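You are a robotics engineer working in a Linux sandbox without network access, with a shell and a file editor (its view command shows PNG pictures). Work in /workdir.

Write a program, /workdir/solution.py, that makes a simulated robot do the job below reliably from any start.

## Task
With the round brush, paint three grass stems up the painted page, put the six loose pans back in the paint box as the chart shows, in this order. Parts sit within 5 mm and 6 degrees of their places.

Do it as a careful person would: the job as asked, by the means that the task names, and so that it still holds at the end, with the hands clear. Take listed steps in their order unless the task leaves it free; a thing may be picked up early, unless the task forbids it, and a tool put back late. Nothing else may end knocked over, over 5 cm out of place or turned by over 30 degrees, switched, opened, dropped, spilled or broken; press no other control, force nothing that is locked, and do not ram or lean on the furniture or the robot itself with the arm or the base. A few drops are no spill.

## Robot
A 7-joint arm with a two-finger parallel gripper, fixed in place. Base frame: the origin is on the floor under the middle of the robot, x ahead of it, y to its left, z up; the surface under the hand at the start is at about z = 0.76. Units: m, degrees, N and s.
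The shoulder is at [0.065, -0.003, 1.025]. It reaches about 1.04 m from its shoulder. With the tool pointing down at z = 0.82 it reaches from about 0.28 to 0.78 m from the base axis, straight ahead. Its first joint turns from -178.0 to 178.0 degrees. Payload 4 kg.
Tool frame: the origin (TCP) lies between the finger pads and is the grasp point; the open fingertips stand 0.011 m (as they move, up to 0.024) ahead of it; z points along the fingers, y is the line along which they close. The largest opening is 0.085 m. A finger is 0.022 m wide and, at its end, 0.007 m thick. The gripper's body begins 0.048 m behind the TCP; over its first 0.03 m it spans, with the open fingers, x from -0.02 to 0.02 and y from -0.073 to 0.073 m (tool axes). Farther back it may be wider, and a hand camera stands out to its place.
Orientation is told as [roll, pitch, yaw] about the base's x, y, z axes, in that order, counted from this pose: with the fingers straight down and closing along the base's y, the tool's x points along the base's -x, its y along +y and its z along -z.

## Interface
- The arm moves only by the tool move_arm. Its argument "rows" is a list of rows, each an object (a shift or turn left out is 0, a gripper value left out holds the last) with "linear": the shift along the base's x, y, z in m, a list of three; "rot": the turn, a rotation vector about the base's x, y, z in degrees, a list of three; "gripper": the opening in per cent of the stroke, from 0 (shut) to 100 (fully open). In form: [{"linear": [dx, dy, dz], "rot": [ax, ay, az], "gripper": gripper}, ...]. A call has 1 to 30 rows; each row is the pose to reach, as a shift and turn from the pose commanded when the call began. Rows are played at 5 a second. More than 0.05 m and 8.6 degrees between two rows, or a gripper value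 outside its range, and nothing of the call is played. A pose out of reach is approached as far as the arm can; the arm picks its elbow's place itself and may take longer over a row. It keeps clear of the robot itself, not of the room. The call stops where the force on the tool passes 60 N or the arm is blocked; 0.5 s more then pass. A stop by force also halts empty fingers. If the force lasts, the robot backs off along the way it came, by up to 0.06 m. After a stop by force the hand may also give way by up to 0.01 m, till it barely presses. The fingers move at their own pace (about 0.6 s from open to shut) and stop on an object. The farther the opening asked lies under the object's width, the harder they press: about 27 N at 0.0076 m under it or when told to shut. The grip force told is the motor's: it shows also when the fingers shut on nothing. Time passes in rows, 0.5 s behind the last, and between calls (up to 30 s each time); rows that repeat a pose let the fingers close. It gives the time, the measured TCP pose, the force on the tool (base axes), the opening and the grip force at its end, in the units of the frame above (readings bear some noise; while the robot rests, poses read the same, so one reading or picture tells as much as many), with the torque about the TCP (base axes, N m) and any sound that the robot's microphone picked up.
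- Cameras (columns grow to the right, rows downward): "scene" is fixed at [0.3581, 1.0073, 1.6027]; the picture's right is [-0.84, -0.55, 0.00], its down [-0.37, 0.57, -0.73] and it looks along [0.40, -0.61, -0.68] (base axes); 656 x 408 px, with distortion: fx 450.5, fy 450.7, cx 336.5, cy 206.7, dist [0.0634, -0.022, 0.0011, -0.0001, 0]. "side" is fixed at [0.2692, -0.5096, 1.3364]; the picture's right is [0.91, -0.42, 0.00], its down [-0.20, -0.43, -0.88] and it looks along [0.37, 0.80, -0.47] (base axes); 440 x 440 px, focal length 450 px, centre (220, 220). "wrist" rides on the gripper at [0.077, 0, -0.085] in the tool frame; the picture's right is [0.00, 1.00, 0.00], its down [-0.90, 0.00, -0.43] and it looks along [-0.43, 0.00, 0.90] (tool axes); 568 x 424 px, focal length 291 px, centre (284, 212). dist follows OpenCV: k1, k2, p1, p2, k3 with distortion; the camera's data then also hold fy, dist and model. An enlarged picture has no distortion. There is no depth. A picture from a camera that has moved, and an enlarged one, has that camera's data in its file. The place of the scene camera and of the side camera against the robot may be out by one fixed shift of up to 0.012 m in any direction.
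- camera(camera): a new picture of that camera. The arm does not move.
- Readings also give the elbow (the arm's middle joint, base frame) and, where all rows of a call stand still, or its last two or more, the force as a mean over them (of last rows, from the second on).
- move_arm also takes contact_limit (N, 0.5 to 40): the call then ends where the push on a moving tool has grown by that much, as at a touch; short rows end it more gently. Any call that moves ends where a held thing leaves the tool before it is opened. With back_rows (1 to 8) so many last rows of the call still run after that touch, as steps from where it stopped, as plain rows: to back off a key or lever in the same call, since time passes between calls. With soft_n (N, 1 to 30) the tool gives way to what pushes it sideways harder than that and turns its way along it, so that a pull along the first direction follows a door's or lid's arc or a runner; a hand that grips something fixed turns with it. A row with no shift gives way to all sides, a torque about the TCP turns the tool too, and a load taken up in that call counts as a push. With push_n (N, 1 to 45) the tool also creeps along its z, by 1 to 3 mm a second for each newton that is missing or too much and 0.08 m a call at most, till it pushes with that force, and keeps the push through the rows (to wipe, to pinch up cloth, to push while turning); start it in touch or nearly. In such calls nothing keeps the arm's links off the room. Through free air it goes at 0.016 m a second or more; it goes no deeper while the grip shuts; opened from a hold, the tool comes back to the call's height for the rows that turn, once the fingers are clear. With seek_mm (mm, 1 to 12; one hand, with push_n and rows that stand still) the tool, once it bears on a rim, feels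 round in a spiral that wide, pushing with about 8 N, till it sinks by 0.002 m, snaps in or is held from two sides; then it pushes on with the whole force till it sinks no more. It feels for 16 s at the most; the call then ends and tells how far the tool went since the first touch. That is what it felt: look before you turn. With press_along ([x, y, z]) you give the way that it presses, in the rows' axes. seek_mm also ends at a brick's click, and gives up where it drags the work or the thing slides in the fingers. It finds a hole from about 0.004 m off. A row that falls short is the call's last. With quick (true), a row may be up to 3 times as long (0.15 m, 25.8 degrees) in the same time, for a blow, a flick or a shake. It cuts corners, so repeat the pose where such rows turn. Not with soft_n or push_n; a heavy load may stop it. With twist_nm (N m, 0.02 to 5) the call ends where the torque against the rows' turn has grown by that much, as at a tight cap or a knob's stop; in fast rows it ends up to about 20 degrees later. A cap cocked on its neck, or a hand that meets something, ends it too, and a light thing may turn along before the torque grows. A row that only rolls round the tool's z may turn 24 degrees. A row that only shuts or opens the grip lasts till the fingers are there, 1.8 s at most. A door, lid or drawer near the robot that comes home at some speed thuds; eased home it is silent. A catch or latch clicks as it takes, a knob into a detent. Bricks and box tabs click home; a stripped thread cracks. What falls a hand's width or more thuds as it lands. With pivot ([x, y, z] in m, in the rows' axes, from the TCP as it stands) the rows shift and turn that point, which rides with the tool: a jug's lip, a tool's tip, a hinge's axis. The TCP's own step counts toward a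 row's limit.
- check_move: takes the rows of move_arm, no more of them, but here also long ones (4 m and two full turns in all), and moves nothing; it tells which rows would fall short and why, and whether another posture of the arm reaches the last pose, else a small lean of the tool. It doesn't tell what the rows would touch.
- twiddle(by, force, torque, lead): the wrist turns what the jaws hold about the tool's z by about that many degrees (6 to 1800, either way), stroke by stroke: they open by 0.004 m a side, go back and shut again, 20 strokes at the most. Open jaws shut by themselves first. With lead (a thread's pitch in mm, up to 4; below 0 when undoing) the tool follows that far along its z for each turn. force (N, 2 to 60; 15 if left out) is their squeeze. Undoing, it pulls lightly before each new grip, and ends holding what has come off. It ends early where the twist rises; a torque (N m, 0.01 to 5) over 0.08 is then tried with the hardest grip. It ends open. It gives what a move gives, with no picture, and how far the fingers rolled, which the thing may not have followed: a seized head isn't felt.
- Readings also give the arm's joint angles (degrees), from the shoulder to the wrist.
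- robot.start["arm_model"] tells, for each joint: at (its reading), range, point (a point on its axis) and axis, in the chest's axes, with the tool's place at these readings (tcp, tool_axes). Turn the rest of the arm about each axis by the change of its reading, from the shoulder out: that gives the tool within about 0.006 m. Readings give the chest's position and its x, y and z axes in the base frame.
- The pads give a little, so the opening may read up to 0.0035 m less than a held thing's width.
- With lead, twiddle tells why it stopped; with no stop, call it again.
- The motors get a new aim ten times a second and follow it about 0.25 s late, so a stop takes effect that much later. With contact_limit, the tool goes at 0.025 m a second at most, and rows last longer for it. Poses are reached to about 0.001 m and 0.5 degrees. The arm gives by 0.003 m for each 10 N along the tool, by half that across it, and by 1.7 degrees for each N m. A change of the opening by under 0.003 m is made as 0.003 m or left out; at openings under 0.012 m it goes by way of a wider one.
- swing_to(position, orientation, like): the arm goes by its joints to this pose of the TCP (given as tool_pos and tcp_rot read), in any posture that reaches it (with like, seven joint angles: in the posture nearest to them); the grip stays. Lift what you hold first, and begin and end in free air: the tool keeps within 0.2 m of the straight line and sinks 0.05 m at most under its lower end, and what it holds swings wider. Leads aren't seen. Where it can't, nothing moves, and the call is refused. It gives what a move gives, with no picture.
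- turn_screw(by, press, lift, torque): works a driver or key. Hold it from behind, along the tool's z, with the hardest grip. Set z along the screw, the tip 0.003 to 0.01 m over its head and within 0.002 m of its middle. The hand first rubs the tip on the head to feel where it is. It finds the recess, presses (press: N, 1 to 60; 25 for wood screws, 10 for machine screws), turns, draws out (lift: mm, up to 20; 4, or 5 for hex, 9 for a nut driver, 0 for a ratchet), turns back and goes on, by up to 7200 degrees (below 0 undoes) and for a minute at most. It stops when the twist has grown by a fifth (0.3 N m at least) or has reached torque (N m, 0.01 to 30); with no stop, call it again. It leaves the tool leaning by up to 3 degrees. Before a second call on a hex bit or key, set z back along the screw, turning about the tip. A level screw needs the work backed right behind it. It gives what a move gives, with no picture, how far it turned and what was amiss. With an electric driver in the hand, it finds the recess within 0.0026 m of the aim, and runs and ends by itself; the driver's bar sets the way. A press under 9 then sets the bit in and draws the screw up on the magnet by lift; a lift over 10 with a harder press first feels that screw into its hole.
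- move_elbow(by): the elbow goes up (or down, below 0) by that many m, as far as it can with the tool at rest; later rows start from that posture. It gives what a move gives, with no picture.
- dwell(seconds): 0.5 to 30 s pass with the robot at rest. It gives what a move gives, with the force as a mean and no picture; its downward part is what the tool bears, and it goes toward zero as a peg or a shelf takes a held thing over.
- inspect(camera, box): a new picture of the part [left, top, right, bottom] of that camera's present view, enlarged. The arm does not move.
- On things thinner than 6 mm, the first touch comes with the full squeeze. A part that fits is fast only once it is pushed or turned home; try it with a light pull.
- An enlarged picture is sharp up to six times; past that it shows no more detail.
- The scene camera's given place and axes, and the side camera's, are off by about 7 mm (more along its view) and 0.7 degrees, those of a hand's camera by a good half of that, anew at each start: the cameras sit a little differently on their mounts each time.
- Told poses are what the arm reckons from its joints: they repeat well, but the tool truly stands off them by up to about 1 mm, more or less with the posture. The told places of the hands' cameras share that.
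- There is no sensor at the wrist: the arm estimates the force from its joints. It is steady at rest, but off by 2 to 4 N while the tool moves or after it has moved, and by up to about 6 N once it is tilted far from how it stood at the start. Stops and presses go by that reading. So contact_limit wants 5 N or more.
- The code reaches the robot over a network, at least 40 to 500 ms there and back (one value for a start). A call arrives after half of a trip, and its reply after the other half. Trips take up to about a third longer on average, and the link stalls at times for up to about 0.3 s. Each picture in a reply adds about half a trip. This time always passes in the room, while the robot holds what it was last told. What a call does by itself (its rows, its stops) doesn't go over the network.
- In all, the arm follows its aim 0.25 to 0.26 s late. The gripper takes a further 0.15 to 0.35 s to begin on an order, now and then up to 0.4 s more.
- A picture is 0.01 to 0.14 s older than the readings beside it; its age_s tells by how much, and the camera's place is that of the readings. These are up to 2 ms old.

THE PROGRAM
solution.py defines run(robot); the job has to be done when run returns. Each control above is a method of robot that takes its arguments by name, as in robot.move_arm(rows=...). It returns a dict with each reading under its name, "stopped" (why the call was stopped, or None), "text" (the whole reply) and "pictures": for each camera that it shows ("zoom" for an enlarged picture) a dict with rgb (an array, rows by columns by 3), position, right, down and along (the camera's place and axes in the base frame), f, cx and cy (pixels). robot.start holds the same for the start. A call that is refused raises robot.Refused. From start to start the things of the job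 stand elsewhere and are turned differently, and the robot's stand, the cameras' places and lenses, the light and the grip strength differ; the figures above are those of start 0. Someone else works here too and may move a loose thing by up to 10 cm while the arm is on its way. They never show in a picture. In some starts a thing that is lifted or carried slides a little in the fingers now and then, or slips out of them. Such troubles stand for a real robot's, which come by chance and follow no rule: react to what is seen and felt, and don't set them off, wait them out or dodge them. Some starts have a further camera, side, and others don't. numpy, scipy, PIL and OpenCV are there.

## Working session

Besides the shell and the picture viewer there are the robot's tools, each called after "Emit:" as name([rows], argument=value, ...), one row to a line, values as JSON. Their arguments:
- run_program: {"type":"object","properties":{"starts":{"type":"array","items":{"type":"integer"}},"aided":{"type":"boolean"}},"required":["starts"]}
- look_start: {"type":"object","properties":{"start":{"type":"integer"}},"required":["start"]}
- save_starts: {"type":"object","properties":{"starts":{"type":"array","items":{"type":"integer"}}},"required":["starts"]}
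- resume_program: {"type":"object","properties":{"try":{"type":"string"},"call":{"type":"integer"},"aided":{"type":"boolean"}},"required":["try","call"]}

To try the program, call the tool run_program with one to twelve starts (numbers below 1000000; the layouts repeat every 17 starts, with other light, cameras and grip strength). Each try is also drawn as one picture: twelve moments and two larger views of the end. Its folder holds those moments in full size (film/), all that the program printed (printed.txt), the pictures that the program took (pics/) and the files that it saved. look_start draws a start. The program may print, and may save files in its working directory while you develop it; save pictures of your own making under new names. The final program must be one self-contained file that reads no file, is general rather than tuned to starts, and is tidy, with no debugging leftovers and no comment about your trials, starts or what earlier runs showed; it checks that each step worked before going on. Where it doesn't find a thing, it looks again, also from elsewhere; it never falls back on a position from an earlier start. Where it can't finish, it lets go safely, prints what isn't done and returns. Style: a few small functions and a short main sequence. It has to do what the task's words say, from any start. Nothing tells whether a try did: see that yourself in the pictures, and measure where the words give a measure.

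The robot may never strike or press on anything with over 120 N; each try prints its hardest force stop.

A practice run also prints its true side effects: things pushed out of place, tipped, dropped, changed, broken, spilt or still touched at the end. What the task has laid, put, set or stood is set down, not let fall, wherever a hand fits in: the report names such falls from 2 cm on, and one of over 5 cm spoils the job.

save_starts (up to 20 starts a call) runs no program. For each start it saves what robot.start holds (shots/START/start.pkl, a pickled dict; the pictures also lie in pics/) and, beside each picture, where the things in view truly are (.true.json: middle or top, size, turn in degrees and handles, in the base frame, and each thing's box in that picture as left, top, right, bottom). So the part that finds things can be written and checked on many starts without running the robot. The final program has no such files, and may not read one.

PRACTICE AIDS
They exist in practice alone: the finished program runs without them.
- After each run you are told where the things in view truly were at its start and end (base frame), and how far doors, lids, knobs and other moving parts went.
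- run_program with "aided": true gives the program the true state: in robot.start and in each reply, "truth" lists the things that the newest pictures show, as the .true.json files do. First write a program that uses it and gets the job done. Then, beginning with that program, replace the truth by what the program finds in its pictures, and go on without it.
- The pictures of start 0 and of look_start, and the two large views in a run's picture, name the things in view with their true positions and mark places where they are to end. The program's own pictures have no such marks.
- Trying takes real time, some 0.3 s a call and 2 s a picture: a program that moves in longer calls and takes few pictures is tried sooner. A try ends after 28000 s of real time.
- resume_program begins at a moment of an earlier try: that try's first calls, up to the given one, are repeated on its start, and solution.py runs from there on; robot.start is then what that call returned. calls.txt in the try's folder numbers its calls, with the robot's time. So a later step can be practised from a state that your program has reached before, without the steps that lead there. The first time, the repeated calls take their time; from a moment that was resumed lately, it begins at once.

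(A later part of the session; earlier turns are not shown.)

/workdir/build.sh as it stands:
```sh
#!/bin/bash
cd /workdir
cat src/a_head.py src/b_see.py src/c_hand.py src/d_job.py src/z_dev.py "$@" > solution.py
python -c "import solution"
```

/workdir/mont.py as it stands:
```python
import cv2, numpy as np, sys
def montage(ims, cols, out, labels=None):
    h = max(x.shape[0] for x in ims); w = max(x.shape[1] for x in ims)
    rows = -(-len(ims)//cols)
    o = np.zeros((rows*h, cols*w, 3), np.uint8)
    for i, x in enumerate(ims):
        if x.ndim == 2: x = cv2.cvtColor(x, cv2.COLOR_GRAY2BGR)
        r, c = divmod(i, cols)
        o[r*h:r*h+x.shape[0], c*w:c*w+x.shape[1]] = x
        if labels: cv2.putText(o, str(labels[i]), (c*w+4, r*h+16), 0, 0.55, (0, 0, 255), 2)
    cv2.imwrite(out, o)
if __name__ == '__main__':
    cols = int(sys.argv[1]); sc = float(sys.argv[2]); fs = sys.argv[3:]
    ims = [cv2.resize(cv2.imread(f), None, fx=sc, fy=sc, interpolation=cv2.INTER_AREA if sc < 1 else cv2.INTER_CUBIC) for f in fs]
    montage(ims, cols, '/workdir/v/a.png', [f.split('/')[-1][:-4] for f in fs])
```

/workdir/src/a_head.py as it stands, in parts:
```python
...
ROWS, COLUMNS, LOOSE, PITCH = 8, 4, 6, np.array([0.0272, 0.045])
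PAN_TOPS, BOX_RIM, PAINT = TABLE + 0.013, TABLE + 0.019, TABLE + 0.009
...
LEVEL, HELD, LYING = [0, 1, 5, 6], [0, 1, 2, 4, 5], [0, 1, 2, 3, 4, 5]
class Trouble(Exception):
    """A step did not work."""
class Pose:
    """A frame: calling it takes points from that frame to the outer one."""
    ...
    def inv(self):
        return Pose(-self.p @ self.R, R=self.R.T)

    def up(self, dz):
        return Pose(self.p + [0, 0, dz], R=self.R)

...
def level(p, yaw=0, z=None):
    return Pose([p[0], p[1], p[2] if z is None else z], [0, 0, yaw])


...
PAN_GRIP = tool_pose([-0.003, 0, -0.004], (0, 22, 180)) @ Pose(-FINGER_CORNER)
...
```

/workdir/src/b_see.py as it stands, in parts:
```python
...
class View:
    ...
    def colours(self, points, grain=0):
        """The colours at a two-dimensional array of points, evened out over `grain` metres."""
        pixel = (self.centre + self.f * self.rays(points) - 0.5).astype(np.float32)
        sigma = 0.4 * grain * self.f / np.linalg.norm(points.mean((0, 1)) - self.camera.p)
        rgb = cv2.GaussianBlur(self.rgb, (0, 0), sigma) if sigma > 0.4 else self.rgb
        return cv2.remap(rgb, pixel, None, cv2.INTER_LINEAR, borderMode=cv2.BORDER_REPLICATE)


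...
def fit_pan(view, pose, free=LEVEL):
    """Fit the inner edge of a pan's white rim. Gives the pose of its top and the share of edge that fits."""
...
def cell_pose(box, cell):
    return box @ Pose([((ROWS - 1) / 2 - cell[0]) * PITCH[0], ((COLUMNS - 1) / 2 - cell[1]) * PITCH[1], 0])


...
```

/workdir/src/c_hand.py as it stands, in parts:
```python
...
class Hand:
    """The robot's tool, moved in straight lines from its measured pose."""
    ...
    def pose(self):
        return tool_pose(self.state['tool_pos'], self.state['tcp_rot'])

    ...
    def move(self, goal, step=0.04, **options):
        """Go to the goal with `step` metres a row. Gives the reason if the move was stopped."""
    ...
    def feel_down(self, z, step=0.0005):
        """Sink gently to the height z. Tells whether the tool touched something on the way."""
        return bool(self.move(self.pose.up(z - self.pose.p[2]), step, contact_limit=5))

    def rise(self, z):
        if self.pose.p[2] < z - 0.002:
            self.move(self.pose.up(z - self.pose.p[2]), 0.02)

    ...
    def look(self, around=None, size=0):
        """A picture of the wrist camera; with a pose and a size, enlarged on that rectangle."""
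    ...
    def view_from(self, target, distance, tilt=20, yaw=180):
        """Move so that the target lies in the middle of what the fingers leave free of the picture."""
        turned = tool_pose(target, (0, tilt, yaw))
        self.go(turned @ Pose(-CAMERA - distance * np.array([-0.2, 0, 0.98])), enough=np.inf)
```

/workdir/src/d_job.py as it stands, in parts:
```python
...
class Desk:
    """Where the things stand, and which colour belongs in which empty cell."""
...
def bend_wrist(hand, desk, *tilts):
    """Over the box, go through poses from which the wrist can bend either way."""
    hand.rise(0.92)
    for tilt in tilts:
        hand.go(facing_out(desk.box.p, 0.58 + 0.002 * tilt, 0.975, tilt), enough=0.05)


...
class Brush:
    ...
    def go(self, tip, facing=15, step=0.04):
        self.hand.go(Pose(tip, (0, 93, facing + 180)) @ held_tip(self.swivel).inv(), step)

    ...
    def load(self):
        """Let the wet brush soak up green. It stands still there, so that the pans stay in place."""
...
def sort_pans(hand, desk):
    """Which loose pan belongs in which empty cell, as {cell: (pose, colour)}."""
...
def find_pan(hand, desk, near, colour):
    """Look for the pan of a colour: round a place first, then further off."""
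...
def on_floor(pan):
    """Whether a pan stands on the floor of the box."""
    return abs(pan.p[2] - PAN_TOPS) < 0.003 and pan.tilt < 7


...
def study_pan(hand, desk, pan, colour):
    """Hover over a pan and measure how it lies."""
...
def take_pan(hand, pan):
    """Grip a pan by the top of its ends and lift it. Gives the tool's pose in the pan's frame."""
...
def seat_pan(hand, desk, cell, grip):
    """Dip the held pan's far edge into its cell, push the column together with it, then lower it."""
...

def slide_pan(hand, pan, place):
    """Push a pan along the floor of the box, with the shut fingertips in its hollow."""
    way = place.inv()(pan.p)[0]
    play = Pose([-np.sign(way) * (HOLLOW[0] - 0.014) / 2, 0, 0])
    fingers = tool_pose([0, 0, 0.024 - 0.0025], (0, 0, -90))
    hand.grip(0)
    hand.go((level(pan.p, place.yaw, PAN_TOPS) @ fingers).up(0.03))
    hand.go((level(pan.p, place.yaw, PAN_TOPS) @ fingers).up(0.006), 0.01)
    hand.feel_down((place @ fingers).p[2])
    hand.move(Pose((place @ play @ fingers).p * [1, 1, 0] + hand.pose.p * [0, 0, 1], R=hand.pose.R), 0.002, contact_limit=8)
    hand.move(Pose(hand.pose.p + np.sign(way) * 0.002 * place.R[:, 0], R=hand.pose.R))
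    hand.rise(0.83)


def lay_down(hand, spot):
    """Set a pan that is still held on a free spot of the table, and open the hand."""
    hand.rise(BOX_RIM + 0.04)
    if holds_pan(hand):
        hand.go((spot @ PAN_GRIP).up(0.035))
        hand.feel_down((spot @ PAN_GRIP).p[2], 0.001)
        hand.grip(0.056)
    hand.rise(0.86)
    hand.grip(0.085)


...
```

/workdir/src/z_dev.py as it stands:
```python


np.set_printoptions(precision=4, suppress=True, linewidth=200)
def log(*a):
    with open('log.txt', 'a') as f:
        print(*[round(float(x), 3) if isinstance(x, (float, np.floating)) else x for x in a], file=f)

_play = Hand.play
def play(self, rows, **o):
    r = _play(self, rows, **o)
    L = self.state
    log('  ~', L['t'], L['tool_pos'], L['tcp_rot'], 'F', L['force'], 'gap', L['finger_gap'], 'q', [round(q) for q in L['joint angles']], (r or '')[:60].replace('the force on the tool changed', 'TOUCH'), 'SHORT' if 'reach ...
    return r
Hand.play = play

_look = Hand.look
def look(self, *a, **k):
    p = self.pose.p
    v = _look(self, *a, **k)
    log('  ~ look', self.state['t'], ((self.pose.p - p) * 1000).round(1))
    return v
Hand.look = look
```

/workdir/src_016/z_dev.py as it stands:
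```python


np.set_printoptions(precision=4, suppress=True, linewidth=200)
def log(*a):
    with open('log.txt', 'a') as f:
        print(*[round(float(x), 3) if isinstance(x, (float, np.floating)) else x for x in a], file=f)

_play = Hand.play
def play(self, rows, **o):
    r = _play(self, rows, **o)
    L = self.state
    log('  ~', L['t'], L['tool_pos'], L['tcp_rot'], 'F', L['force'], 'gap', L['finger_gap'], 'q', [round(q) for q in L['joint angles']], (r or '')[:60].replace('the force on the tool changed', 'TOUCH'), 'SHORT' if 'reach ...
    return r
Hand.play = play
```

```bash
cd /workdir && for s in 11 14 16; do echo == $s; grep -v '~' runs/021_start$s/log.txt | grep -E "^(cell|in |dip|TROUBLE|pan |find|DROP|take)" | cut -c1-190 | head -48; done
```

```text
== 11
cell 5 1
pan [0.5583 0.2611 0.77  ] 107.42 0.0 0.964 5.309
take [ 0.2526 -0.0173 -0.5092]
DROP -0.065 0.003
TROUBLE dropped
find [(1.9, array([0.6408, 0.2696, 0.7842]), -22, 17), (13.2, array([0.8128, 0.2451, 0.769 ]), -5, 1), (18.3, array([0.7854, 0.2482, 0.769 ]), -5, 2), (78.6, array([0.7216, 0.1633, 0.7668]),
pan [0.6425 0.2689 0.7882] -21.552 17.652 0.964 3.539
take [-0.1498  0.0405 -0.2426]
dip False [-0.2175 -0.6431  0.3796]
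in False [ 0.3994 -0.0989  0.7227] [0.1089 0.0673 1.3148] 0.297
pan [0.7042 0.2564 0.7728] -6.183 2.631 0.929 5.492
cell 6 1
pan [0.5502 0.0584 0.77  ] 104.721 0.0 0.964 3.099
take [ 0.4639  0.1978 -0.2081]
DROP -0.003 0
TROUBLE dropped
find [(30.3, array([0.7031, 0.2567, 0.7671]), -6, 3), (32.2, array([0.7595, 0.253 , 0.7694]), -6, 4), (43.8, array([0.8131, 0.2449, 0.7696]), -6, 1), (47.7, array([0.7863, 0.248 , 0.7687]), 
find [(45.9, array([0.5662, 0.1392, 0.77  ]), 99, 0), (68.7, array([0.5599, 0.338 , 0.77  ]), 95, 0), (84.6, array([0.5692, 0.198 , 0.77  ]), 90, 0)]
find [(48.8, array([0.5651, 0.1389, 0.77  ]), 101, 0), (69.0, array([0.5589, 0.3379, 0.77  ]), 96, 0), (83.8, array([0.5685, 0.1978, 0.77  ]), 90, 0), (156.8, array([0.5533, 0.4208, 0.77  ])
find [(46.8, array([0.5654, 0.1381, 0.77  ]), 100, 0), (76.8, array([0.5592, 0.3367, 0.77  ]), 96, 0), (84.9, array([0.5688, 0.1969, 0.77  ]), 90, 0), (156.8, array([0.5537, 0.4198, 0.77  ])
TROUBLE a loose pan was not found
find [(47.1, array([0.5656, 0.1379, 0.77  ]), 99, 0), (71.0, array([0.5594, 0.3365, 0.77  ]), 96, 0), (85.6, array([0.5689, 0.1966, 0.77  ]), 90, 0)]
find [(31.9, array([0.7034, 0.2566, 0.7682]), -6, 5), (32.1, array([0.7594, 0.2528, 0.7693]), -6, 12), (44.5, array([0.8133, 0.2448, 0.7691]), -6, 2), (46.9, array([0.7864, 0.248 , 0.7688]),
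find [(48.6, array([0.5652, 0.1396, 0.77  ]), 100, 0), (69.1, array([0.5589, 0.3387, 0.77  ]), 96, 0), (85.0, array([0.5687, 0.1984, 0.77  ]), 90, 0), (158.1, array([0.5532, 0.4213, 0.77  ])
find [(47.3, array([0.5657, 0.1377, 0.77  ]), 99, 0), (77.7, array([0.5595, 0.3365, 0.77  ]), 96, 0), (84.9, array([0.569 , 0.1965, 0.77  ]), 90, 0), (157.2, array([0.5537, 0.4196, 0.77  ]),
TROUBLE a loose pan was not found
find [(47.7, array([0.5657, 0.1378, 0.77  ]), 100, 0), (71.0, array([0.5595, 0.3364, 0.77  ]), 96, 0)]
find [(31.7, array([0.7035, 0.2566, 0.7682]), -6, 2), (44.9, array([0.8133, 0.2449, 0.7694]), -6, 2), (46.2, array([0.7864, 0.2481, 0.7691]), -6, 4), (64.6, array([0.7214, 0.163 , 0.7656]), 
find [(49.6, array([0.565 , 0.1392, 0.77  ]), 100, 0), (68.9, array([0.5585, 0.3382, 0.77  ]), 95, 0), (85.2, array([0.5683, 0.198 , 0.77  ]), 90, 0), (156.0, array([0.5529, 0.421 , 0.77  ])
find [(46.8, array([0.5659, 0.1379, 0.77  ]), 100, 0), (77.0, array([0.5597, 0.3367, 0.77  ]), 96, 0), (84.9, array([0.5695, 0.1968, 0.77  ]), 90, 0), (157.8, array([0.554 , 0.4195, 0.77  ])
TROUBLE a loose pan was not found
find [(47.2, array([0.5656, 0.1378, 0.77  ]), 99, 0), (71.1, array([0.5593, 0.3365, 0.77  ]), 96, 0)]
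find [(30.5, array([0.7034, 0.2567, 0.7685]), -6, 5), (44.0, array([0.813 , 0.2451, 0.7697]), -6, 1), (46.6, array([0.7863, 0.2483, 0.7688]), -6, 1), (65.2, array([0.7213, 0.1635, 0.7671]), 
find [(48.5, array([0.5648, 0.1391, 0.77  ]), 100, 0), (68.9, array([0.5585, 0.3383, 0.77  ]), 95, 0), (85.0, array([0.5681, 0.1979, 0.77  ]), 90, 0), (156.9, array([0.5529, 0.4209, 0.77  ])
find [(47.3, array([0.566 , 0.1379, 0.77  ]), 100, 0), (76.8, array([0.5596, 0.3368, 0.77  ]), 96, 0), (84.9, array([0.5691, 0.1968, 0.77  ]), 89, 0), (156.9, array([0.5539, 0.4197, 0.77  ])
TROUBLE a loose pan was not found
find [(47.2, array([0.5659, 0.1376, 0.77  ]), 100, 0), (70.9, array([0.5596, 0.3363, 0.77  ]), 96, 0)]
find [(32.4, array([0.7034, 0.2567, 0.7682]), -6, 5), (45.0, array([0.8132, 0.245 , 0.769 ]), -6, 1), (46.9, array([0.7864, 0.2482, 0.7678]), -6, 3), (65.8, array([0.7212, 0.1634, 0.7669]), 
find [(48.4, array([0.5649, 0.1397, 0.77  ]), 100, 0), (68.9, array([0.5585, 0.3385, 0.77  ]), 96, 0), (84.9, array([0.5685, 0.1985, 0.77  ]), 90, 0), (156.8, array([0.5528, 0.4211, 0.77  ])
find [(47.2, array([0.5659, 0.1377, 0.77  ]), 100, 0), (77.2, array([0.5596, 0.3364, 0.77  ]), 96, 0), (84.6, array([0.569 , 0.1965, 0.77  ]), 90, 0), (156.8, array([0.554 , 0.4194, 0.77  ])
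TROUBLE a loose pan was not found
find [(47.2, array([0.5657, 0.1378, 0.77  ]), 99, 0), (70.9, array([0.5596, 0.3364, 0.77  ]), 96, 0)]
find [(30.7, array([0.7038, 0.2568, 0.768 ]), -6, 6), (45.1, array([0.8135, 0.245 , 0.7699]), -6, 1), (46.8, array([0.7867, 0.2483, 0.7693]), -6, 1), (66.8, array([0.7217, 0.1634, 0.7669]), 
find [(48.1, array([0.5648, 0.1392, 0.77  ]), 100, 0), (69.1, array([0.5584, 0.3384, 0.77  ]), 95, 0), (84.8, array([0.5678, 0.1981, 0.77  ]), 90, 0), (158.1, array([0.5527, 0.421 , 0.77  ])
find [(47.3, array([0.5659, 0.138 , 0.77  ]), 99, 0), (76.9, array([0.5598, 0.3367, 0.77  ]), 96, 0), (84.9, array([0.5694, 0.1968, 0.77  ]), 90, 0), (155.3, array([0.5541, 0.4196, 0.77  ]),
TROUBLE a loose pan was not found
find [(47.2, array([0.5655, 0.1379, 0.77  ]), 100, 0), (71.1, array([0.5593, 0.3366, 0.77  ]), 96, 0)]
find [(31.1, array([0.7033, 0.2571, 0.7664]), -6, 4), (44.7, array([0.8138, 0.2453, 0.7684]), -6, 1), (46.5, array([0.7866, 0.2483, 0.7691]), -6, 3), (64.3, array([0.7214, 0.1631, 0.7654]), 
== 14
cell 5 1
pan [0.5143 0.3019 0.77  ] 87.97 0.0 0.893 3.867
take [-0.2554 -0.0348 -0.1751]
DROP -0.044 0
TROUBLE dropped
find []
find [(63.9, array([0.5232, 0.2471, 0.77  ]), 78, 0), (64.7, array([0.5263, 0.1711, 0.77  ]), 104, 0), (85.1, array([0.4964, 0.4086, 0.77  ]), 103, 0), (132.4, array([0.5207, 0.4588, 0.77  ]
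find [(63.8, array([0.5221, 0.2467, 0.77  ]), 78, 0), (69.8, array([0.5252, 0.1704, 0.77  ]), 103, 0), (84.7, array([0.495 , 0.4087, 0.77  ]), 103, 0), (133.9, array([0.5195, 0.4589, 0.77  ]
find [(25.0, array([0.5092, 0.0991, 0.77  ]), 70, 0), (64.1, array([0.5232, 0.2452, 0.77  ]), 78, 0), (66.0, array([0.5262, 0.1694, 0.77  ]), 103, 0), (97.6, array([0.4963, 0.4063, 0.77  ]),
TROUBLE a loose pan was not found
find [(24.5, array([0.5093, 0.0997, 0.77  ]), 70, 0), (62.4, array([0.5233, 0.2456, 0.77  ]), 78, 0), (65.1, array([0.5263, 0.1697, 0.77  ]), 103, 0), (92.9, array([0.4963, 0.4065, 0.77  ]),
find [(87.7, array([0.6572, 0.3485, 0.77  ]), -6, 1)]
find [(64.1, array([0.5221, 0.2464, 0.77  ]), 79, 0), (67.5, array([0.5252, 0.1701, 0.77  ]), 103, 0), (84.8, array([0.495 , 0.4084, 0.77  ]), 103, 0), (132.4, array([0.5194, 0.4587, 0.77  ]
find [(24.9, array([0.5088, 0.0994, 0.77  ]), 70, 0), (64.3, array([0.5229, 0.2453, 0.77  ]), 78, 0), (66.3, array([0.5259, 0.1695, 0.77  ]), 103, 0), (96.5, array([0.4959, 0.4066, 0.77  ]),
TROUBLE a loose pan was not found
find [(25.0, array([0.5089, 0.0996, 0.77  ]), 70, 0), (62.6, array([0.5229, 0.2455, 0.77  ]), 78, 0), (65.2, array([0.5259, 0.1697, 0.77  ]), 103, 0), (92.9, array([0.496 , 0.4065, 0.77  ]),
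find [(7.7, array([0.7079, 0.2996, 0.7745]), -6, 12)]
pan [0.7083 0.3004 0.7736] -5.825 0.785 0.929 9.909
pan [0.6542 0.3031 0.7738] -24.209 0.769 0.964 11.172
pan [0.6572 0.3019 0.774 ] -19.901 1.181 0.964 12.849
pan [0.6546 0.3026 0.7736] -22.304 1.046 0.964 11.546
pan [0.6541 0.3028 0.7736] -23.01 0.723 0.964 11.673
pan [0.6581 0.3015 0.7741] -17.763 1.248 0.929 12.354
pan [0.6546 0.3021 0.7738] -19.653 0.918 0.964 10.957
cell 6 1
pan [0.51   0.1005 0.77  ] 69.87 0.0 0.964 2.65
take [-0.464  -0.1782 -0.4751]
DROP -0.053 0
TROUBLE dropped
find [(46.9, array([0.5232, 0.1699, 0.77  ]), 106, 0), (68.9, array([0.4963, 0.4087, 0.77  ]), 103, 0), (86.2, array([0.5165, 0.246 , 0.77  ]), 83, 0), (158.5, array([0.5207, 0.4587, 0.77  ]
find [(13.8, array([0.7474, 0.3546, 0.7733]), 1, 1), (33.4, array([0.6534, 0.3021, 0.7729]), -21, 3), (44.7, array([0.7208, 0.3093, 0.7718]), 1, 1), (49.4, array([0.6935, 0.3095, 0.7717]), 0
pan [0.7482 0.3557 0.7734] 0.573 0.645 0.964 17.658
TROUBLE a place is out of reach
find [(14.0, array([0.7476, 0.3543, 0.7733]), 1, 1), (32.9, array([0.6537, 0.3018, 0.773 ]), -21, 4), (44.3, array([0.721 , 0.309 , 0.7716]), 1, 1), (49.5, array([0.6938, 0.3092, 0.7715]), 1
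pan [0.748  0.3559 0.7735] 0.776 0.56 0.964 16.778
TROUBLE a place is out of reach
find [(13.7, array([0.7473, 0.3541, 0.774 ]), 1, 1), (32.8, array([0.6534, 0.3019, 0.7725]), -21, 2), (44.6, array([0.7209, 0.309 , 0.7716]), 1, 0), (49.2, array([0.6935, 0.3092, 0.7719]), 0
pan [0.7483 0.3559 0.7736] 0.751 0.219 0.964 18.379
TROUBLE a place is out of reach
find [(14.0, array([0.7475, 0.3542, 0.7744]), 1, 1), (33.2, array([0.6538, 0.302 , 0.7733]), -21, 2), (44.6, array([0.7211, 0.3092, 0.7715]), 1, 1), (49.3, array([0.6937, 0.3094, 0.7718]), 1
pan [0.7482 0.3559 0.7734] 0.733 0.729 0.964 17.419
TROUBLE a place is out of reach
find [(14.0, array([0.7476, 0.3545, 0.7739]), 1, 1), (37.1, array([0.6536, 0.3021, 0.7732]), -21, 4), (44.6, array([0.721 , 0.3093, 0.7719]), 1, 0), (49.2, array([0.6937, 0.3094, 0.7721]), 1
pan [0.7481 0.356  0.7732] 0.767 0.87 0.964 17.632
TROUBLE a place is out of reach
find [(14.0, array([0.7475, 0.3546, 0.7735]), 1, 1), (37.0, array([0.6534, 0.3023, 0.7724]), -20, 1), (44.5, array([0.7209, 0.3093, 0.7719]), 1, 1), (49.6, array([0.6936, 0.3095, 0.772 ]), 0
pan [0.7483 0.356  0.7732] 0.819 0.863 0.964 19.124
TROUBLE a pan is no longer where it was
== 16
cell 5 1
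pan [0.5747 0.2386 0.77  ] 89.515 0.0 0.893 10.29
take [-0.0694 -0.0178  0.0079]
DROP -0.012 0
TROUBLE dropped
find [(8.1, array([0.6888, 0.2045, 0.7697]), -6, 2), (9.3, array([0.811 , 0.1925, 0.7698]), -5, 0), (15.5, array([0.7837, 0.1956, 0.7696]), -5, 1), (79.7, array([0.7205, 0.1104, 0.7673]), -5
pan [0.6896 0.2041 0.7728] -5.631 2.087 0.964 10.195
pan [0.7029 0.2037 0.7732] -5.798 2.63 0.964 9.632
cell 6 1
pan [ 0.5424 -0.01    0.77  ] 90.082 0.0 0.964 4.762
take [-0.1737 -0.2129  0.8285]
DROP -0.037 0
TROUBLE dropped
find [(33.7, array([0.7564, 0.2005, 0.7699]), -6, 8), (34.4, array([0.702 , 0.2043, 0.7695]), -6, 3), (46.9, array([0.8112, 0.1928, 0.7689]), -5, 0), (49.4, array([0.7836, 0.1957, 0.7696]), 
find [(45.5, array([0.5575, 0.0506, 0.77  ]), 106, 0), (67.2, array([0.558 , 0.2911, 0.77  ]), 93, 0), (85.0, array([0.5792, 0.1549, 0.77  ]), 82, 0), (157.1, array([0.5808, 0.3687, 0.77  ])
find [(47.9, array([0.557 , 0.0507, 0.77  ]), 106, 0), (68.0, array([0.5575, 0.2917, 0.77  ]), 93, 0), (85.8, array([0.5788, 0.1552, 0.77  ]), 82, 0), (155.1, array([0.58  , 0.3694, 0.77  ])
find [(51.8, array([0.5567, 0.0499, 0.77  ]), 106, 0), (75.5, array([0.5572, 0.2907, 0.77  ]), 93, 0), (85.5, array([0.5785, 0.1544, 0.77  ]), 81, 0), (155.2, array([0.5799, 0.3688, 0.77  ])
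TROUBLE a loose pan was not found
find [(51.3, array([0.5569, 0.0496, 0.77  ]), 105, 0)]
find [(33.4, array([0.7021, 0.2041, 0.7691]), -6, 5), (33.6, array([0.7565, 0.2002, 0.7699]), -6, 5), (50.0, array([0.7838, 0.1955, 0.7697]), -5, 0), (63.9, array([0.7206, 0.1103, 0.7675]), 
find [(48.2, array([0.5567, 0.0507, 0.77  ]), 105, 0), (68.1, array([0.5572, 0.292 , 0.77  ]), 93, 0), (86.7, array([0.5785, 0.1552, 0.77  ]), 81, 0), (154.8, array([0.5798, 0.3695, 0.77  ])
find [(51.3, array([0.5569, 0.0497, 0.77  ]), 106, 0), (76.0, array([0.5573, 0.2907, 0.77  ]), 93, 0), (85.7, array([0.5787, 0.1542, 0.77  ]), 81, 0), (155.1, array([0.58  , 0.3687, 0.77  ])
TROUBLE a loose pan was not found
find [(52.2, array([0.5565, 0.0498, 0.77  ]), 105, 0), (69.6, array([0.5569, 0.2905, 0.77  ]), 93, 0)]
find [(34.9, array([0.7023, 0.2042, 0.7691]), -6, 3), (50.2, array([0.784 , 0.1955, 0.77  ]), -5, 0), (63.9, array([0.7207, 0.1104, 0.768 ]), -5, 2), (69.0, array([0.7334, 0.2489, 0.7687]), 
find [(47.4, array([0.5567, 0.0509, 0.77  ]), 105, 0), (67.8, array([0.5572, 0.2921, 0.77  ]), 93, 0), (86.2, array([0.5785, 0.1554, 0.77  ]), 82, 0), (155.4, array([0.5799, 0.3696, 0.77  ])
find [(51.9, array([0.557, 0.05 , 0.77 ]), 106, 0), (74.2, array([0.5576, 0.2908, 0.77  ]), 93, 0), (84.4, array([0.5788, 0.1543, 0.77  ]), 82, 0), (155.0, array([0.5802, 0.3688, 0.77  ]), 9
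TROUBLE a loose pan was not found
find [(51.9, array([0.5566, 0.0498, 0.77  ]), 106, 0)]
find [(33.1, array([0.7019, 0.2043, 0.7686]), -6, 3), (49.2, array([0.7836, 0.1955, 0.7699]), -5, 1), (63.7, array([0.7204, 0.1102, 0.7671]), -5, 2), (71.8, array([0.7054, 0.2492, 0.7682]), 
find [(47.8, array([0.5569, 0.0508, 0.77  ]), 105, 0), (67.8, array([0.5573, 0.2919, 0.77  ]), 93, 0), (85.8, array([0.5786, 0.1553, 0.77  ]), 82, 0), (155.3, array([0.58  , 0.3695, 0.77  ])
find [(50.9, array([0.557 , 0.0499, 0.77  ]), 106, 0), (75.6, array([0.5574, 0.2907, 0.77  ]), 93, 0), (85.1, array([0.5787, 0.1542, 0.77  ]), 81, 0), (154.5, array([0.58  , 0.3687, 0.77  ])
TROUBLE a loose pan was not found
find [(51.3, array([0.5568, 0.0498, 0.77  ]), 105, 0), (69.6, array([0.5573, 0.2907, 0.77  ]), 93, 0)]
find [(33.9, array([0.7021, 0.2042, 0.7684]), -6, 6), (47.5, array([0.8113, 0.1924, 0.7699]), -5, 1), (64.0, array([0.7206, 0.1104, 0.7677]), -5, 2), (69.3, array([0.7334, 0.2491, 0.7677]), 
find [(48.0, array([0.557 , 0.0508, 0.77  ]), 106, 0), (67.8, array([0.5574, 0.2916, 0.77  ]), 92, 0), (86.7, array([0.5787, 0.1553, 0.77  ]), 82, 0), (155.2, array([0.5801, 0.3697, 0.77  ])
find [(52.7, array([0.5566, 0.0498, 0.77  ]), 106, 0), (75.9, array([0.5571, 0.2906, 0.77  ]), 93, 0), (85.0, array([0.5784, 0.1542, 0.77  ]), 81, 0), (153.6, array([0.5797, 0.3685, 0.77  ])
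TROUBLE a loose pan was not found
find [(50.7, array([0.5567, 0.0498, 0.77  ]), 105, 0)]
find [(33.3, array([0.7021, 0.2046, 0.768 ]), -6, 3), (34.8, array([0.7566, 0.2001, 0.7711]), -6, 15), (63.7, array([0.7208, 0.1106, 0.7676]), -5, 2), (69.6, array([0.7334, 0.2494, 0.7671]),
find [(47.7, array([0.5568, 0.051 , 0.77  ]), 106, 0), (68.1, array([0.5572, 0.2919, 0.77  ]), 93, 0), (85.8, array([0.5785, 0.1555, 0.77  ]), 82, 0), (155.4, array([0.5798, 0.3697, 0.77  ])
find [(51.4, array([0.5569, 0.0499, 0.77  ]), 106, 0), (75.8, array([0.5575, 0.2907, 0.77  ]), 93, 0), (85.2, array([0.5787, 0.1542, 0.77  ]), 81, 0), (154.1, array([0.5803, 0.3687, 0.77  ])
TROUBLE a loose pan was not found
find [(51.7, array([0.5566, 0.0496, 0.77  ]), 105, 0), (69.7, array([0.5572, 0.2905, 0.77  ]), 93, 0)]
find [(33.6, array([0.7022, 0.2044, 0.7689]), -6, 7), (46.4, array([0.8116, 0.1927, 0.7693]), -5, 0), (64.5, array([0.7207, 0.1105, 0.7677]), -5, 2), (69.4, array([0.7334, 0.2495, 0.7672]), 
find [(47.3, array([0.5569, 0.051 , 0.77  ]), 106, 0), (68.0, array([0.5573, 0.2918, 0.77  ]), 93, 0), (85.8, array([0.5787, 0.1554, 0.77  ]), 81, 0), (153.9, array([0.5799, 0.3696, 0.77  ])
find [(51.5, array([0.557 , 0.0496, 0.77  ]), 105, 0), (76.1, array([0.5575, 0.2905, 0.77  ]), 93, 0), (85.4, array([0.5787, 0.1541, 0.77  ]), 81, 0), (154.3, array([0.5802, 0.3685, 0.77  ])
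TROUBLE a loose pan was not found
```

```bash
cd /workdir && cat > t18.py <<'EOF'
from off import *
import sys
from mont import montage
ims=[];lab=[]
for r in sys.argv[1:]:
    last=None;k=0
    for f in sorted(glob.glob(f'runs/{r}/pics/*zoom.json'), key=lambda f:int(f.split('/')[-1].split('_')[0])):
        n=int(f.split('/')[-1].split('_')[0]); j=json.load(open(f))
        if n>20 and j['position'][2]>1.0:
            im=cv2.imread(f[:-4]+'png')
            small=cv2.GaussianBlur(im,(0,0),5).astype(float)
            if last is None or (abs(small-last).max(-1)>40).sum()>800:
                ims.append(cv2.resize(im,None,fx=.7,fy=.7,interpolation=cv2.INTER_AREA)); lab.append(f'{r[-2:]}/{n}'); k+=1
            last=small
            if k>=6: break
print(lab)
montage(ims[:16],4,'v/a.png',lab[:16])
EOF
python t18.py 021_start11 021_start16 021_start14
```

```text
['11/41', '11/89', '11/194', '11/237', '11/276', '11/287', '16/45', '16/80', '16/93', '16/104', '16/114', '16/124', '14/43', '14/67', '14/170', '14/214', '14/233', '14/244']
```

View /workdir/v/a.png

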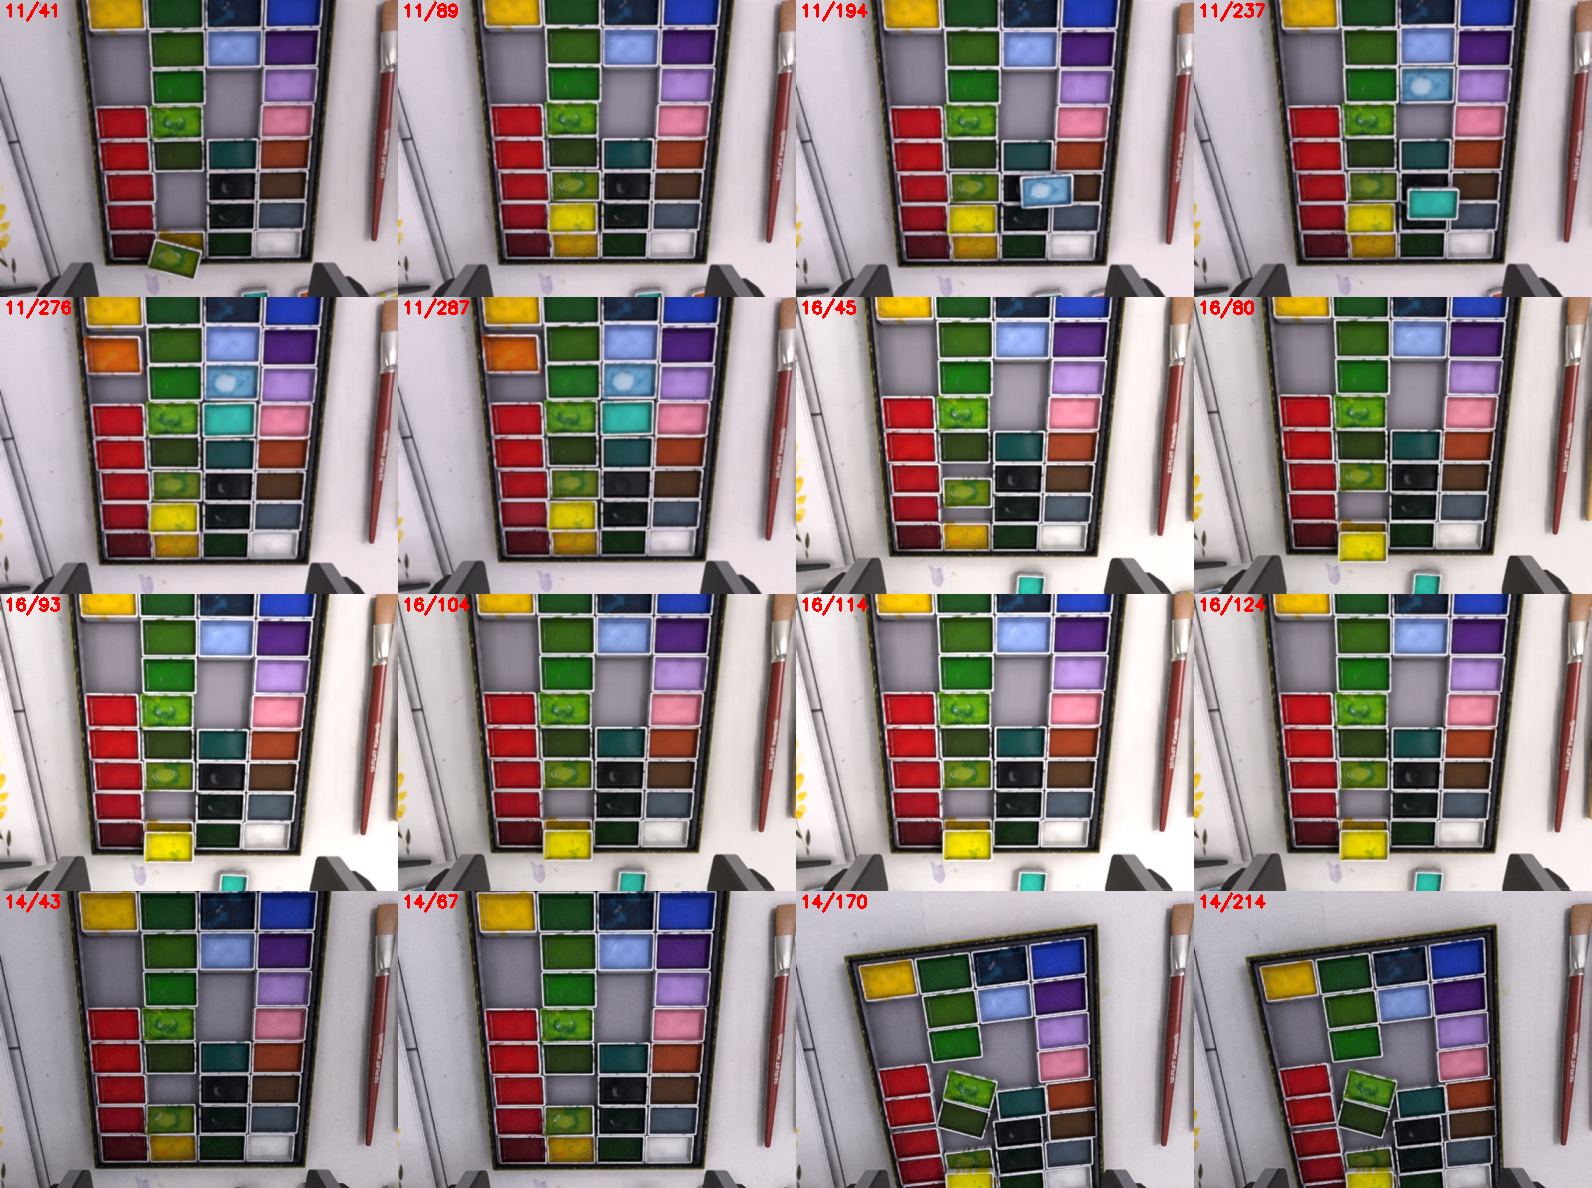

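```bash
cd /workdir && python - <<'EOF'
s=open('src/d_job.py').read()
a=s.index("def slide_pan("); b=s.index("def lay_down(")
s=s[:a]+'''def slide_pan(hand, pan, place):
    """Push a pan up its column along the floor of the box, with the fingertips in its hollow."""
    fingers = Pose([0.003, 0, 0.0033]) @ PAN_GRIP
    start = level(pan.p, place.yaw, PAN_TOPS) @ fingers
    hand.grip(0.02)
    hand.go(start.up(0.007), 0.01)
    hand.feel_down(start.p[2])
    hand.move(place @ Pose([0.0065, 0, 0]) @ fingers, 0.002, contact_limit=5)
    hand.rise(0.83)


'''+s[b:]
open('src/d_job.py','w').write(s)
EOF
cat > dev_data.py <<'EOF'

import pickle
NAMES = {(5,1):'olive green',(6,1):'lemon yellow',(2,2):'sky blue',(3,2):'mint green',(1,0):'orange',(2,0):'scarlet'}
def run(robot):
    hand = Hand(robot); desk = Desk(hand)
    bend_wrist(hand, desk, 20)
    pans = sort_pans(hand, desk)
    rng = np.random.default_rng(int(abs(desk.box.p[0] * 1e6)))
    data = []
    def true(name):
        for t in hand.state['truth'] if isinstance(hand.state['truth'], list) else hand.state['truth']['things']:
            if t['name'] == name + ' paint pan': return t
    for cell in sorted(pans, key=lambda cell: (-desk.filled[:cell[0], cell[1]].sum(), cell[1], cell[0])):
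        pan, colour = pans[cell]; place = cell_pose(desk.box, cell)
        log('cell', *cell)
        try:
            try:
                pan = study_pan(hand, desk, pan, colour)
            except Trouble:
                pan = study_pan(hand, desk, find_pan(hand, desk, pan.p, colour), colour)
            for k in range(3):
                grip = take_pan(hand, pan)
                edge = -(7.5 - cell[0]) * PITCH[0] - 0.015
                x = [rng.uniform(min(edge, -0.066), -0.03), rng.uniform(-0.065, -0.025), rng.uniform(-0.018, -0.002)][k]
                y = 0 if x > -0.065 else rng.uniform(-0.03, 0.03)
                hand.go(place @ Pose([x, y, 0.023], (0, 8 * (x > -0.02) * rng.random(), 0 if x > -0.065 else rng.uniform(-25, 25))) @ grip, 0.03, 0.03)
                hand.grip(0.06); hand.rise(0.86); hand.grip(0.085)
                near = level(hand.pose.p + [rng.uniform(0, 0.02), 0, 0], z=PAN_TOPS)
                hand.view_from(near.p, 0.22, 10, desk.box.yaw + 180)
                v1 = hand.look(near, [0.16, 0.16]); t = true(NAMES[cell])
                log('truth', t)
                if t is None: raise Trouble('no truth')
                a = np.array(t.get('axis', [0, 1, 0]))
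                yaw = (np.degrees(np.arctan2(a[1], a[0])) + 90 + 90) % 180 - 90
                pan = level(np.array(t['centre']) + [0, 0, 0.005], yaw)
                hand.go((level(pan.p, pan.yaw, PAN_TOPS + 0.006) @ PAN_GRIP).up(0.04)); hand.grip(0.056)
                v2 = hand.look(level(pan.p, pan.yaw, PAN_TOPS + 0.006), [0.06, 0.08])
                pan, share = fit_pan(v2, pan, LYING)
                log('fit', pan.p, pan.yaw, pan.tilt, share)
                data.append(dict(cell=cell, colour=colour, near=near.p, box=(desk.box.p, desk.box.yaw), filled=desk.filled.copy(), colours=desk.colours.copy(), truth=t,
                                 views=[dict(p=v.camera.p, R=v.camera.R, f=v.f, centre=v.centre, gap=v.gap, rgb=v.rgb.astype(np.float16)) for v in (v1, v2)]))
                pickle.dump(data, open('data.pkl', 'wb'))
                if on_floor(pan): break
            if on_floor(pan):
                if place.inv()(pan.p)[0] < -0.002:
                    slide_pan(hand, pan, place)
            else:
                seat_pan(hand, desk, cell, take_pan(hand, pan))
            pan = study_pan(hand, desk, place, colour)
            log('END', place.inv()(pan.p) * 1000, pan.yaw - place.yaw)
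            desk.filled[cell] = True; desk.colours[cell] = colour
        except Trouble as t:
            log('TROUBLE', t); hand.rise(0.88); hand.grip(0.085)
    hand.rise(0.95)
EOF
./build.sh dev_data.py; python - <<'EOF'
import json
t=json.load(open('/workdir/shots/0/pics/000_scene.true.json')); print([x for x in t['things'] if 'orange' in x['name']])
EOF
```

```text
[{'name': 'orange paint pan', 'centre': [0.573, 0.05, 0.765], 'size': [0.044, 0.027, 0.01], 'yaw': 12.0, 'tilt': 0, 'foot_top_z': [0.76, 0.77], 'box': [454, 199, 472, 211]}]
```

Emit:
run_program(starts=[11,14,5,2], aided=true)

```text
start 11: the program ran to its end; ended at 348 s after 232 calls; force stops 0; side effects: white marker was pushed out of place; detail brush was pushed out of place; mixing dish was pushed out of place; fineliner was pushed out of place; paint box lid was pushed out of place; picture: runs/022_start11/film.png
truly, at the start (base frame, m): round brush middle [0.615, 0.497, 0.775], turned 92.0 degrees; painted page middle [0.753, 0.507, 0.769], turned to -0.0 degrees (shut 0.0, open 180.0); orange paint pan middle [0.565, 0.136, 0.765], turned 10.0 degrees; scarlet paint pan middle [0.558, 0.336, 0.765], turned 6.0 degrees; olive green paint pan middle [0.559, 0.259, 0.765], turned 18.0 degrees; lemon yellow paint pan middle [0.551, 0.056, 0.765], turned 15.0 degrees; sky blue paint pan middle [0.552, 0.419, 0.765], turned 4.0 degrees; mint green paint pan middle [0.568, 0.195, 0.765], turned 0.0 degrees; postcard block middle [0.665, -0.045, 0.764], turned -94.0 degrees; white paint pan middle [0.64, 0.172, 0.768], turned -95.0 degrees; blue grey paint pan middle [0.667, 0.167, 0.768], turned -95.0 degrees; mop brush middle [0.738, 0.048, 0.765], turned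 1.0 degrees; flat wash brush middle [0.73, 0.075, 0.766], turned -2.0 degrees; raw umber paint pan middle [0.694, 0.165, 0.768], turned -95.0 degrees; forest green paint pan middle [0.644, 0.216, 0.768], turned -95.0 degrees; burnt sienna paint pan middle [0.721, 0.162, 0.768], turned -95.0 degrees
truly, at the end (base frame, m): round brush middle [0.615, 0.497, 0.775], turned 92.0 degrees; painted page middle [0.753, 0.507, 0.769], turned to -0.0 degrees (shut 0.0, open 180.0); orange paint pan middle [0.655, 0.291, 0.765], turned -101.0 degrees; scarlet paint pan middle [0.694, 0.294, 0.765], turned -107.0 degrees; olive green paint pan middle [0.887, 0.255, 0.777], turned -88.0 degrees; lemon yellow paint pan middle [0.859, 0.235, 0.774], turned -81.0 degrees; sky blue paint pan middle [0.825, 0.189, 0.779], turned -91.0 degrees; mint green paint pan middle [0.869, 0.193, 0.779], turned -147.0 degrees; crimson paint pan middle [0.834, 0.29, 0.768], turned -98.0 degrees; ochre yellow paint pan middle [0.834, 0.241, 0.768], turned -91.0 degrees; rose madder paint pan middle [0.861, 0.288, 0.768], turned -98.0 degrees; carmine paint pan middle [0.889, 0.284, 0.768], turned -95.0 degrees; forest green paint pan middle [0.831, 0.195, 0.768], turned -93.0 degrees; pine green paint pan middle [0.86, 0.19, 0.768], turned -86.0 degrees; vermilion paint pan middle [0.916, 0.28, 0.768], turned -96.0 degrees; moss green paint pan middle [0.915, 0.237, 0.768], turned -96.0 degrees
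truly, parts that move: painted page turns from 0 (shut) to 180 (open) degrees: -0 at the start, -0 to -0 on the way, -0 at the end

start 14: the program ran to its end; ended at 559 s after 407 calls; force stops 0; side effects: none; picture: runs/022_start14/film.png
truly, at the start (base frame, m): round brush middle [0.566, 0.549, 0.775], turned 88.0 degrees; painted page middle [0.705, 0.549, 0.769], turned to -0.0 degrees (shut 0.0, open 180.0); orange paint pan middle [0.526, 0.171, 0.765], turned 13.0 degrees; scarlet paint pan middle [0.495, 0.41, 0.765], turned 13.0 degrees; olive green paint pan middle [0.514, 0.302, 0.765], turned -2.0 degrees; lemon yellow paint pan middle [0.509, 0.101, 0.765], turned -20.0 degrees; sky blue paint pan middle [0.519, 0.46, 0.765], turned -6.0 degrees; mint green paint pan middle [0.523, 0.247, 0.765], turned -11.0 degrees; postcard block middle [0.615, 0.005, 0.764], turned -94.0 degrees; mop brush middle [0.688, 0.098, 0.765], turned 1.0 degrees; flat wash brush middle [0.68, 0.125, 0.766], turned -2.0 degrees; white paint pan middle [0.59, 0.222, 0.768], turned -95.0 degrees; blue grey paint pan middle [0.617, 0.217, 0.768], turned -95.0 degrees; raw umber paint pan middle [0.644, 0.215, 0.768], turned -95.0 degrees; burnt sienna paint pan middle [0.671, 0.212, 0.768], turned -95.0 degrees; forest green paint pan middle [0.594, 0.266, 0.768], turned -95.0 degrees
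truly, at the end (base frame, m): round brush middle [0.566, 0.549, 0.775], turned 88.0 degrees; painted page middle [0.705, 0.549, 0.769], turned to -0.0 degrees (shut 0.0, open 180.0); orange paint pan middle [0.765, 0.337, 0.768], turned -96.0 degrees; scarlet paint pan middle [0.71, 0.339, 0.779], turned -99.0 degrees; olive green paint pan middle [0.563, 0.278, 0.765], turned -96.0 degrees; lemon yellow paint pan middle [0.63, 0.301, 0.779], turned -104.0 degrees; sky blue paint pan middle [0.731, 0.245, 0.768], turned -94.0 degrees; mint green paint pan middle [0.698, 0.249, 0.787], turned -94.0 degrees; vermilion paint pan middle [0.708, 0.341, 0.768], turned -96.0 degrees; carmine paint pan middle [0.681, 0.341, 0.768], turned -96.0 degrees; red paint pan middle [0.735, 0.338, 0.768], turned -96.0 degrees; moss green paint pan middle [0.704, 0.295, 0.768], turned -95.0 degrees; rose madder paint pan middle [0.654, 0.346, 0.768], turned -96.0 degrees; lime green paint pan middle [0.731, 0.293, 0.768], turned -95.0 degrees; paint box middle [0.716, 0.269, 0.771], turned -95.0 degrees; grass green paint pan middle [0.76, 0.288, 0.768], turned -89.0 degrees
truly, parts that move: painted page turns from 0 (shut) to 180 (open) degrees: -0 at the start, -0 to -0 on the way, -0 at the end

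start 5: the program ran to its end; ended at 397 s after 270 calls; force stops 0; side effects: none; picture: runs/022_start5/film.png
truly, at the start (base frame, m): round brush middle [0.635, 0.494, 0.775], turned 90.0 degrees; painted page middle [0.773, 0.499, 0.769], turned to -0.0 degrees (shut 0.0, open 180.0); orange paint pan middle [0.555, 0.132, 0.765], turned 16.0 degrees; scarlet paint pan middle [0.553, 0.364, 0.765], turned -22.0 degrees; olive green paint pan middle [0.562, 0.249, 0.765], turned -22.0 degrees; lemon yellow paint pan middle [0.57, 0.066, 0.765], turned -9.0 degrees; sky blue paint pan middle [0.578, 0.437, 0.765], turned 1.0 degrees; mint green paint pan middle [0.582, 0.198, 0.765], turned -1.0 degrees; postcard block middle [0.665, -0.045, 0.764], turned -94.0 degrees; white paint pan middle [0.64, 0.172, 0.768], turned -95.0 degrees; blue grey paint pan middle [0.667, 0.167, 0.768], turned -95.0 degrees; mop brush middle [0.738, 0.048, 0.765], turned 1.0 degrees; flat wash brush middle [0.73, 0.075, 0.766], turned -2.0 degrees; paint rag middle [0.67, -0.265, 0.761], its own corners [[0.566, -0.175, 0.761], [0.581, -0.369, 0.761], [0.776, -0.357, 0.762], [0.761, -0.159, 0.761]], 100% lying open; raw umber paint pan middle [0.694, 0.165, 0.768], turned -95.0 degrees; forest green paint pan middle [0.644, 0.216, 0.768], turned -95.0 degrees
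truly, at the end (base frame, m): round brush middle [0.635, 0.494, 0.775], turned 90.0 degrees; painted page middle [0.773, 0.499, 0.769], turned to -0.0 degrees (shut 0.0, open 180.0); orange paint pan middle [0.554, 0.136, 0.765], turned 17.0 degrees; scarlet paint pan middle [0.79, 0.293, 0.779], turned -96.0 degrees; olive green paint pan middle [0.594, 0.231, 0.765], turned -90.0 degrees; lemon yellow paint pan middle [0.629, 0.257, 0.765], turned -92.0 degrees; sky blue paint pan middle [0.771, 0.202, 0.768], turned -95.0 degrees; mint green paint pan middle [0.633, 0.206, 0.773], turned -96.0 degrees; red paint pan middle [0.783, 0.295, 0.768], turned -95.0 degrees; vermilion paint pan middle [0.751, 0.298, 0.768], turned -96.0 degrees; lime green paint pan middle [0.773, 0.249, 0.768], turned -97.0 degrees; grass green paint pan middle [0.8, 0.244, 0.768], turned -96.0 degrees; sap green paint pan middle [0.827, 0.241, 0.768], turned -96.0 degrees; moss green paint pan middle [0.746, 0.252, 0.768], turned -96.0 degrees; gamboge yellow paint pan middle [0.859, 0.283, 0.768], turned -96.0 degrees; carmine paint pan middle [0.723, 0.298, 0.768], turned -96.0 degrees
truly, parts that move: painted page turns from 0 (shut) to 180 (open) degrees: -0 at the start, -0 to -0 on the way, -0 at the end

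start 2: the program ran to its end; ended at 490 s after 334 calls; force stops 0; side effects: none; picture: runs/022_start2/film.png
truly, at the start (base frame, m): round brush middle [0.521, 0.507, 0.775], turned 85.0 degrees; painted page middle [0.659, 0.5, 0.769], turned to -0.0 degrees (shut 0.0, open 180.0); orange paint pan middle [0.481, 0.132, 0.765], turned 3.0 degrees; scarlet paint pan middle [0.46, 0.327, 0.765], turned 22.0 degrees; olive green paint pan middle [0.459, 0.258, 0.765], turned 15.0 degrees; lemon yellow paint pan middle [0.474, 0.053, 0.765], turned -2.0 degrees; sky blue paint pan middle [0.457, 0.414, 0.765], turned -23.0 degrees; mint green paint pan middle [0.452, 0.193, 0.765], turned -18.0 degrees; white paint pan middle [0.54, 0.172, 0.768], turned -95.0 degrees; forest green paint pan middle [0.544, 0.216, 0.768], turned -95.0 degrees; blue grey paint pan middle [0.567, 0.167, 0.768], turned -95.0 degrees; ochre yellow paint pan middle [0.548, 0.261, 0.768], turned -95.0 degrees; pine green paint pan middle [0.571, 0.212, 0.768], turned -95.0 degrees; raw umber paint pan middle [0.594, 0.165, 0.768], turned -95.0 degrees; black paint pan middle [0.598, 0.209, 0.768], turned -95.0 degrees; crimson paint pan middle [0.552, 0.305, 0.768], turned -95.0 degrees
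truly, at the end (base frame, m): round brush middle [0.521, 0.507, 0.775], turned 85.0 degrees; painted page middle [0.659, 0.5, 0.769], turned to -0.0 degrees (shut 0.0, open 180.0); orange paint pan middle [0.719, 0.286, 0.768], turned -97.0 degrees; scarlet paint pan middle [0.681, 0.292, 0.782], turned -96.0 degrees; olive green paint pan middle [0.614, 0.25, 0.768], turned -97.0 degrees; lemon yellow paint pan middle [0.515, 0.265, 0.765], turned -97.0 degrees; sky blue paint pan middle [0.678, 0.2, 0.768], turned -91.0 degrees; mint green paint pan middle [0.574, 0.211, 0.779], turned -80.0 degrees; red paint pan middle [0.684, 0.292, 0.768], turned -96.0 degrees; vermilion paint pan middle [0.656, 0.294, 0.768], turned -96.0 degrees; lime green paint pan middle [0.678, 0.246, 0.768], turned -96.0 degrees; grass green paint pan middle [0.708, 0.24, 0.768], turned -92.0 degrees; moss green paint pan middle [0.652, 0.249, 0.768], turned -96.0 degrees; carmine paint pan middle [0.629, 0.294, 0.768], turned -96.0 degrees; sap green paint pan middle [0.736, 0.238, 0.768], turned -94.0 degrees; paint box middle [0.664, 0.222, 0.771], turned -96.0 degrees
truly, parts that move: painted page turns from 0 (shut) to 180 (open) degrees: -0 at the start, -0 to -0 on the way, -0 at the end
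```

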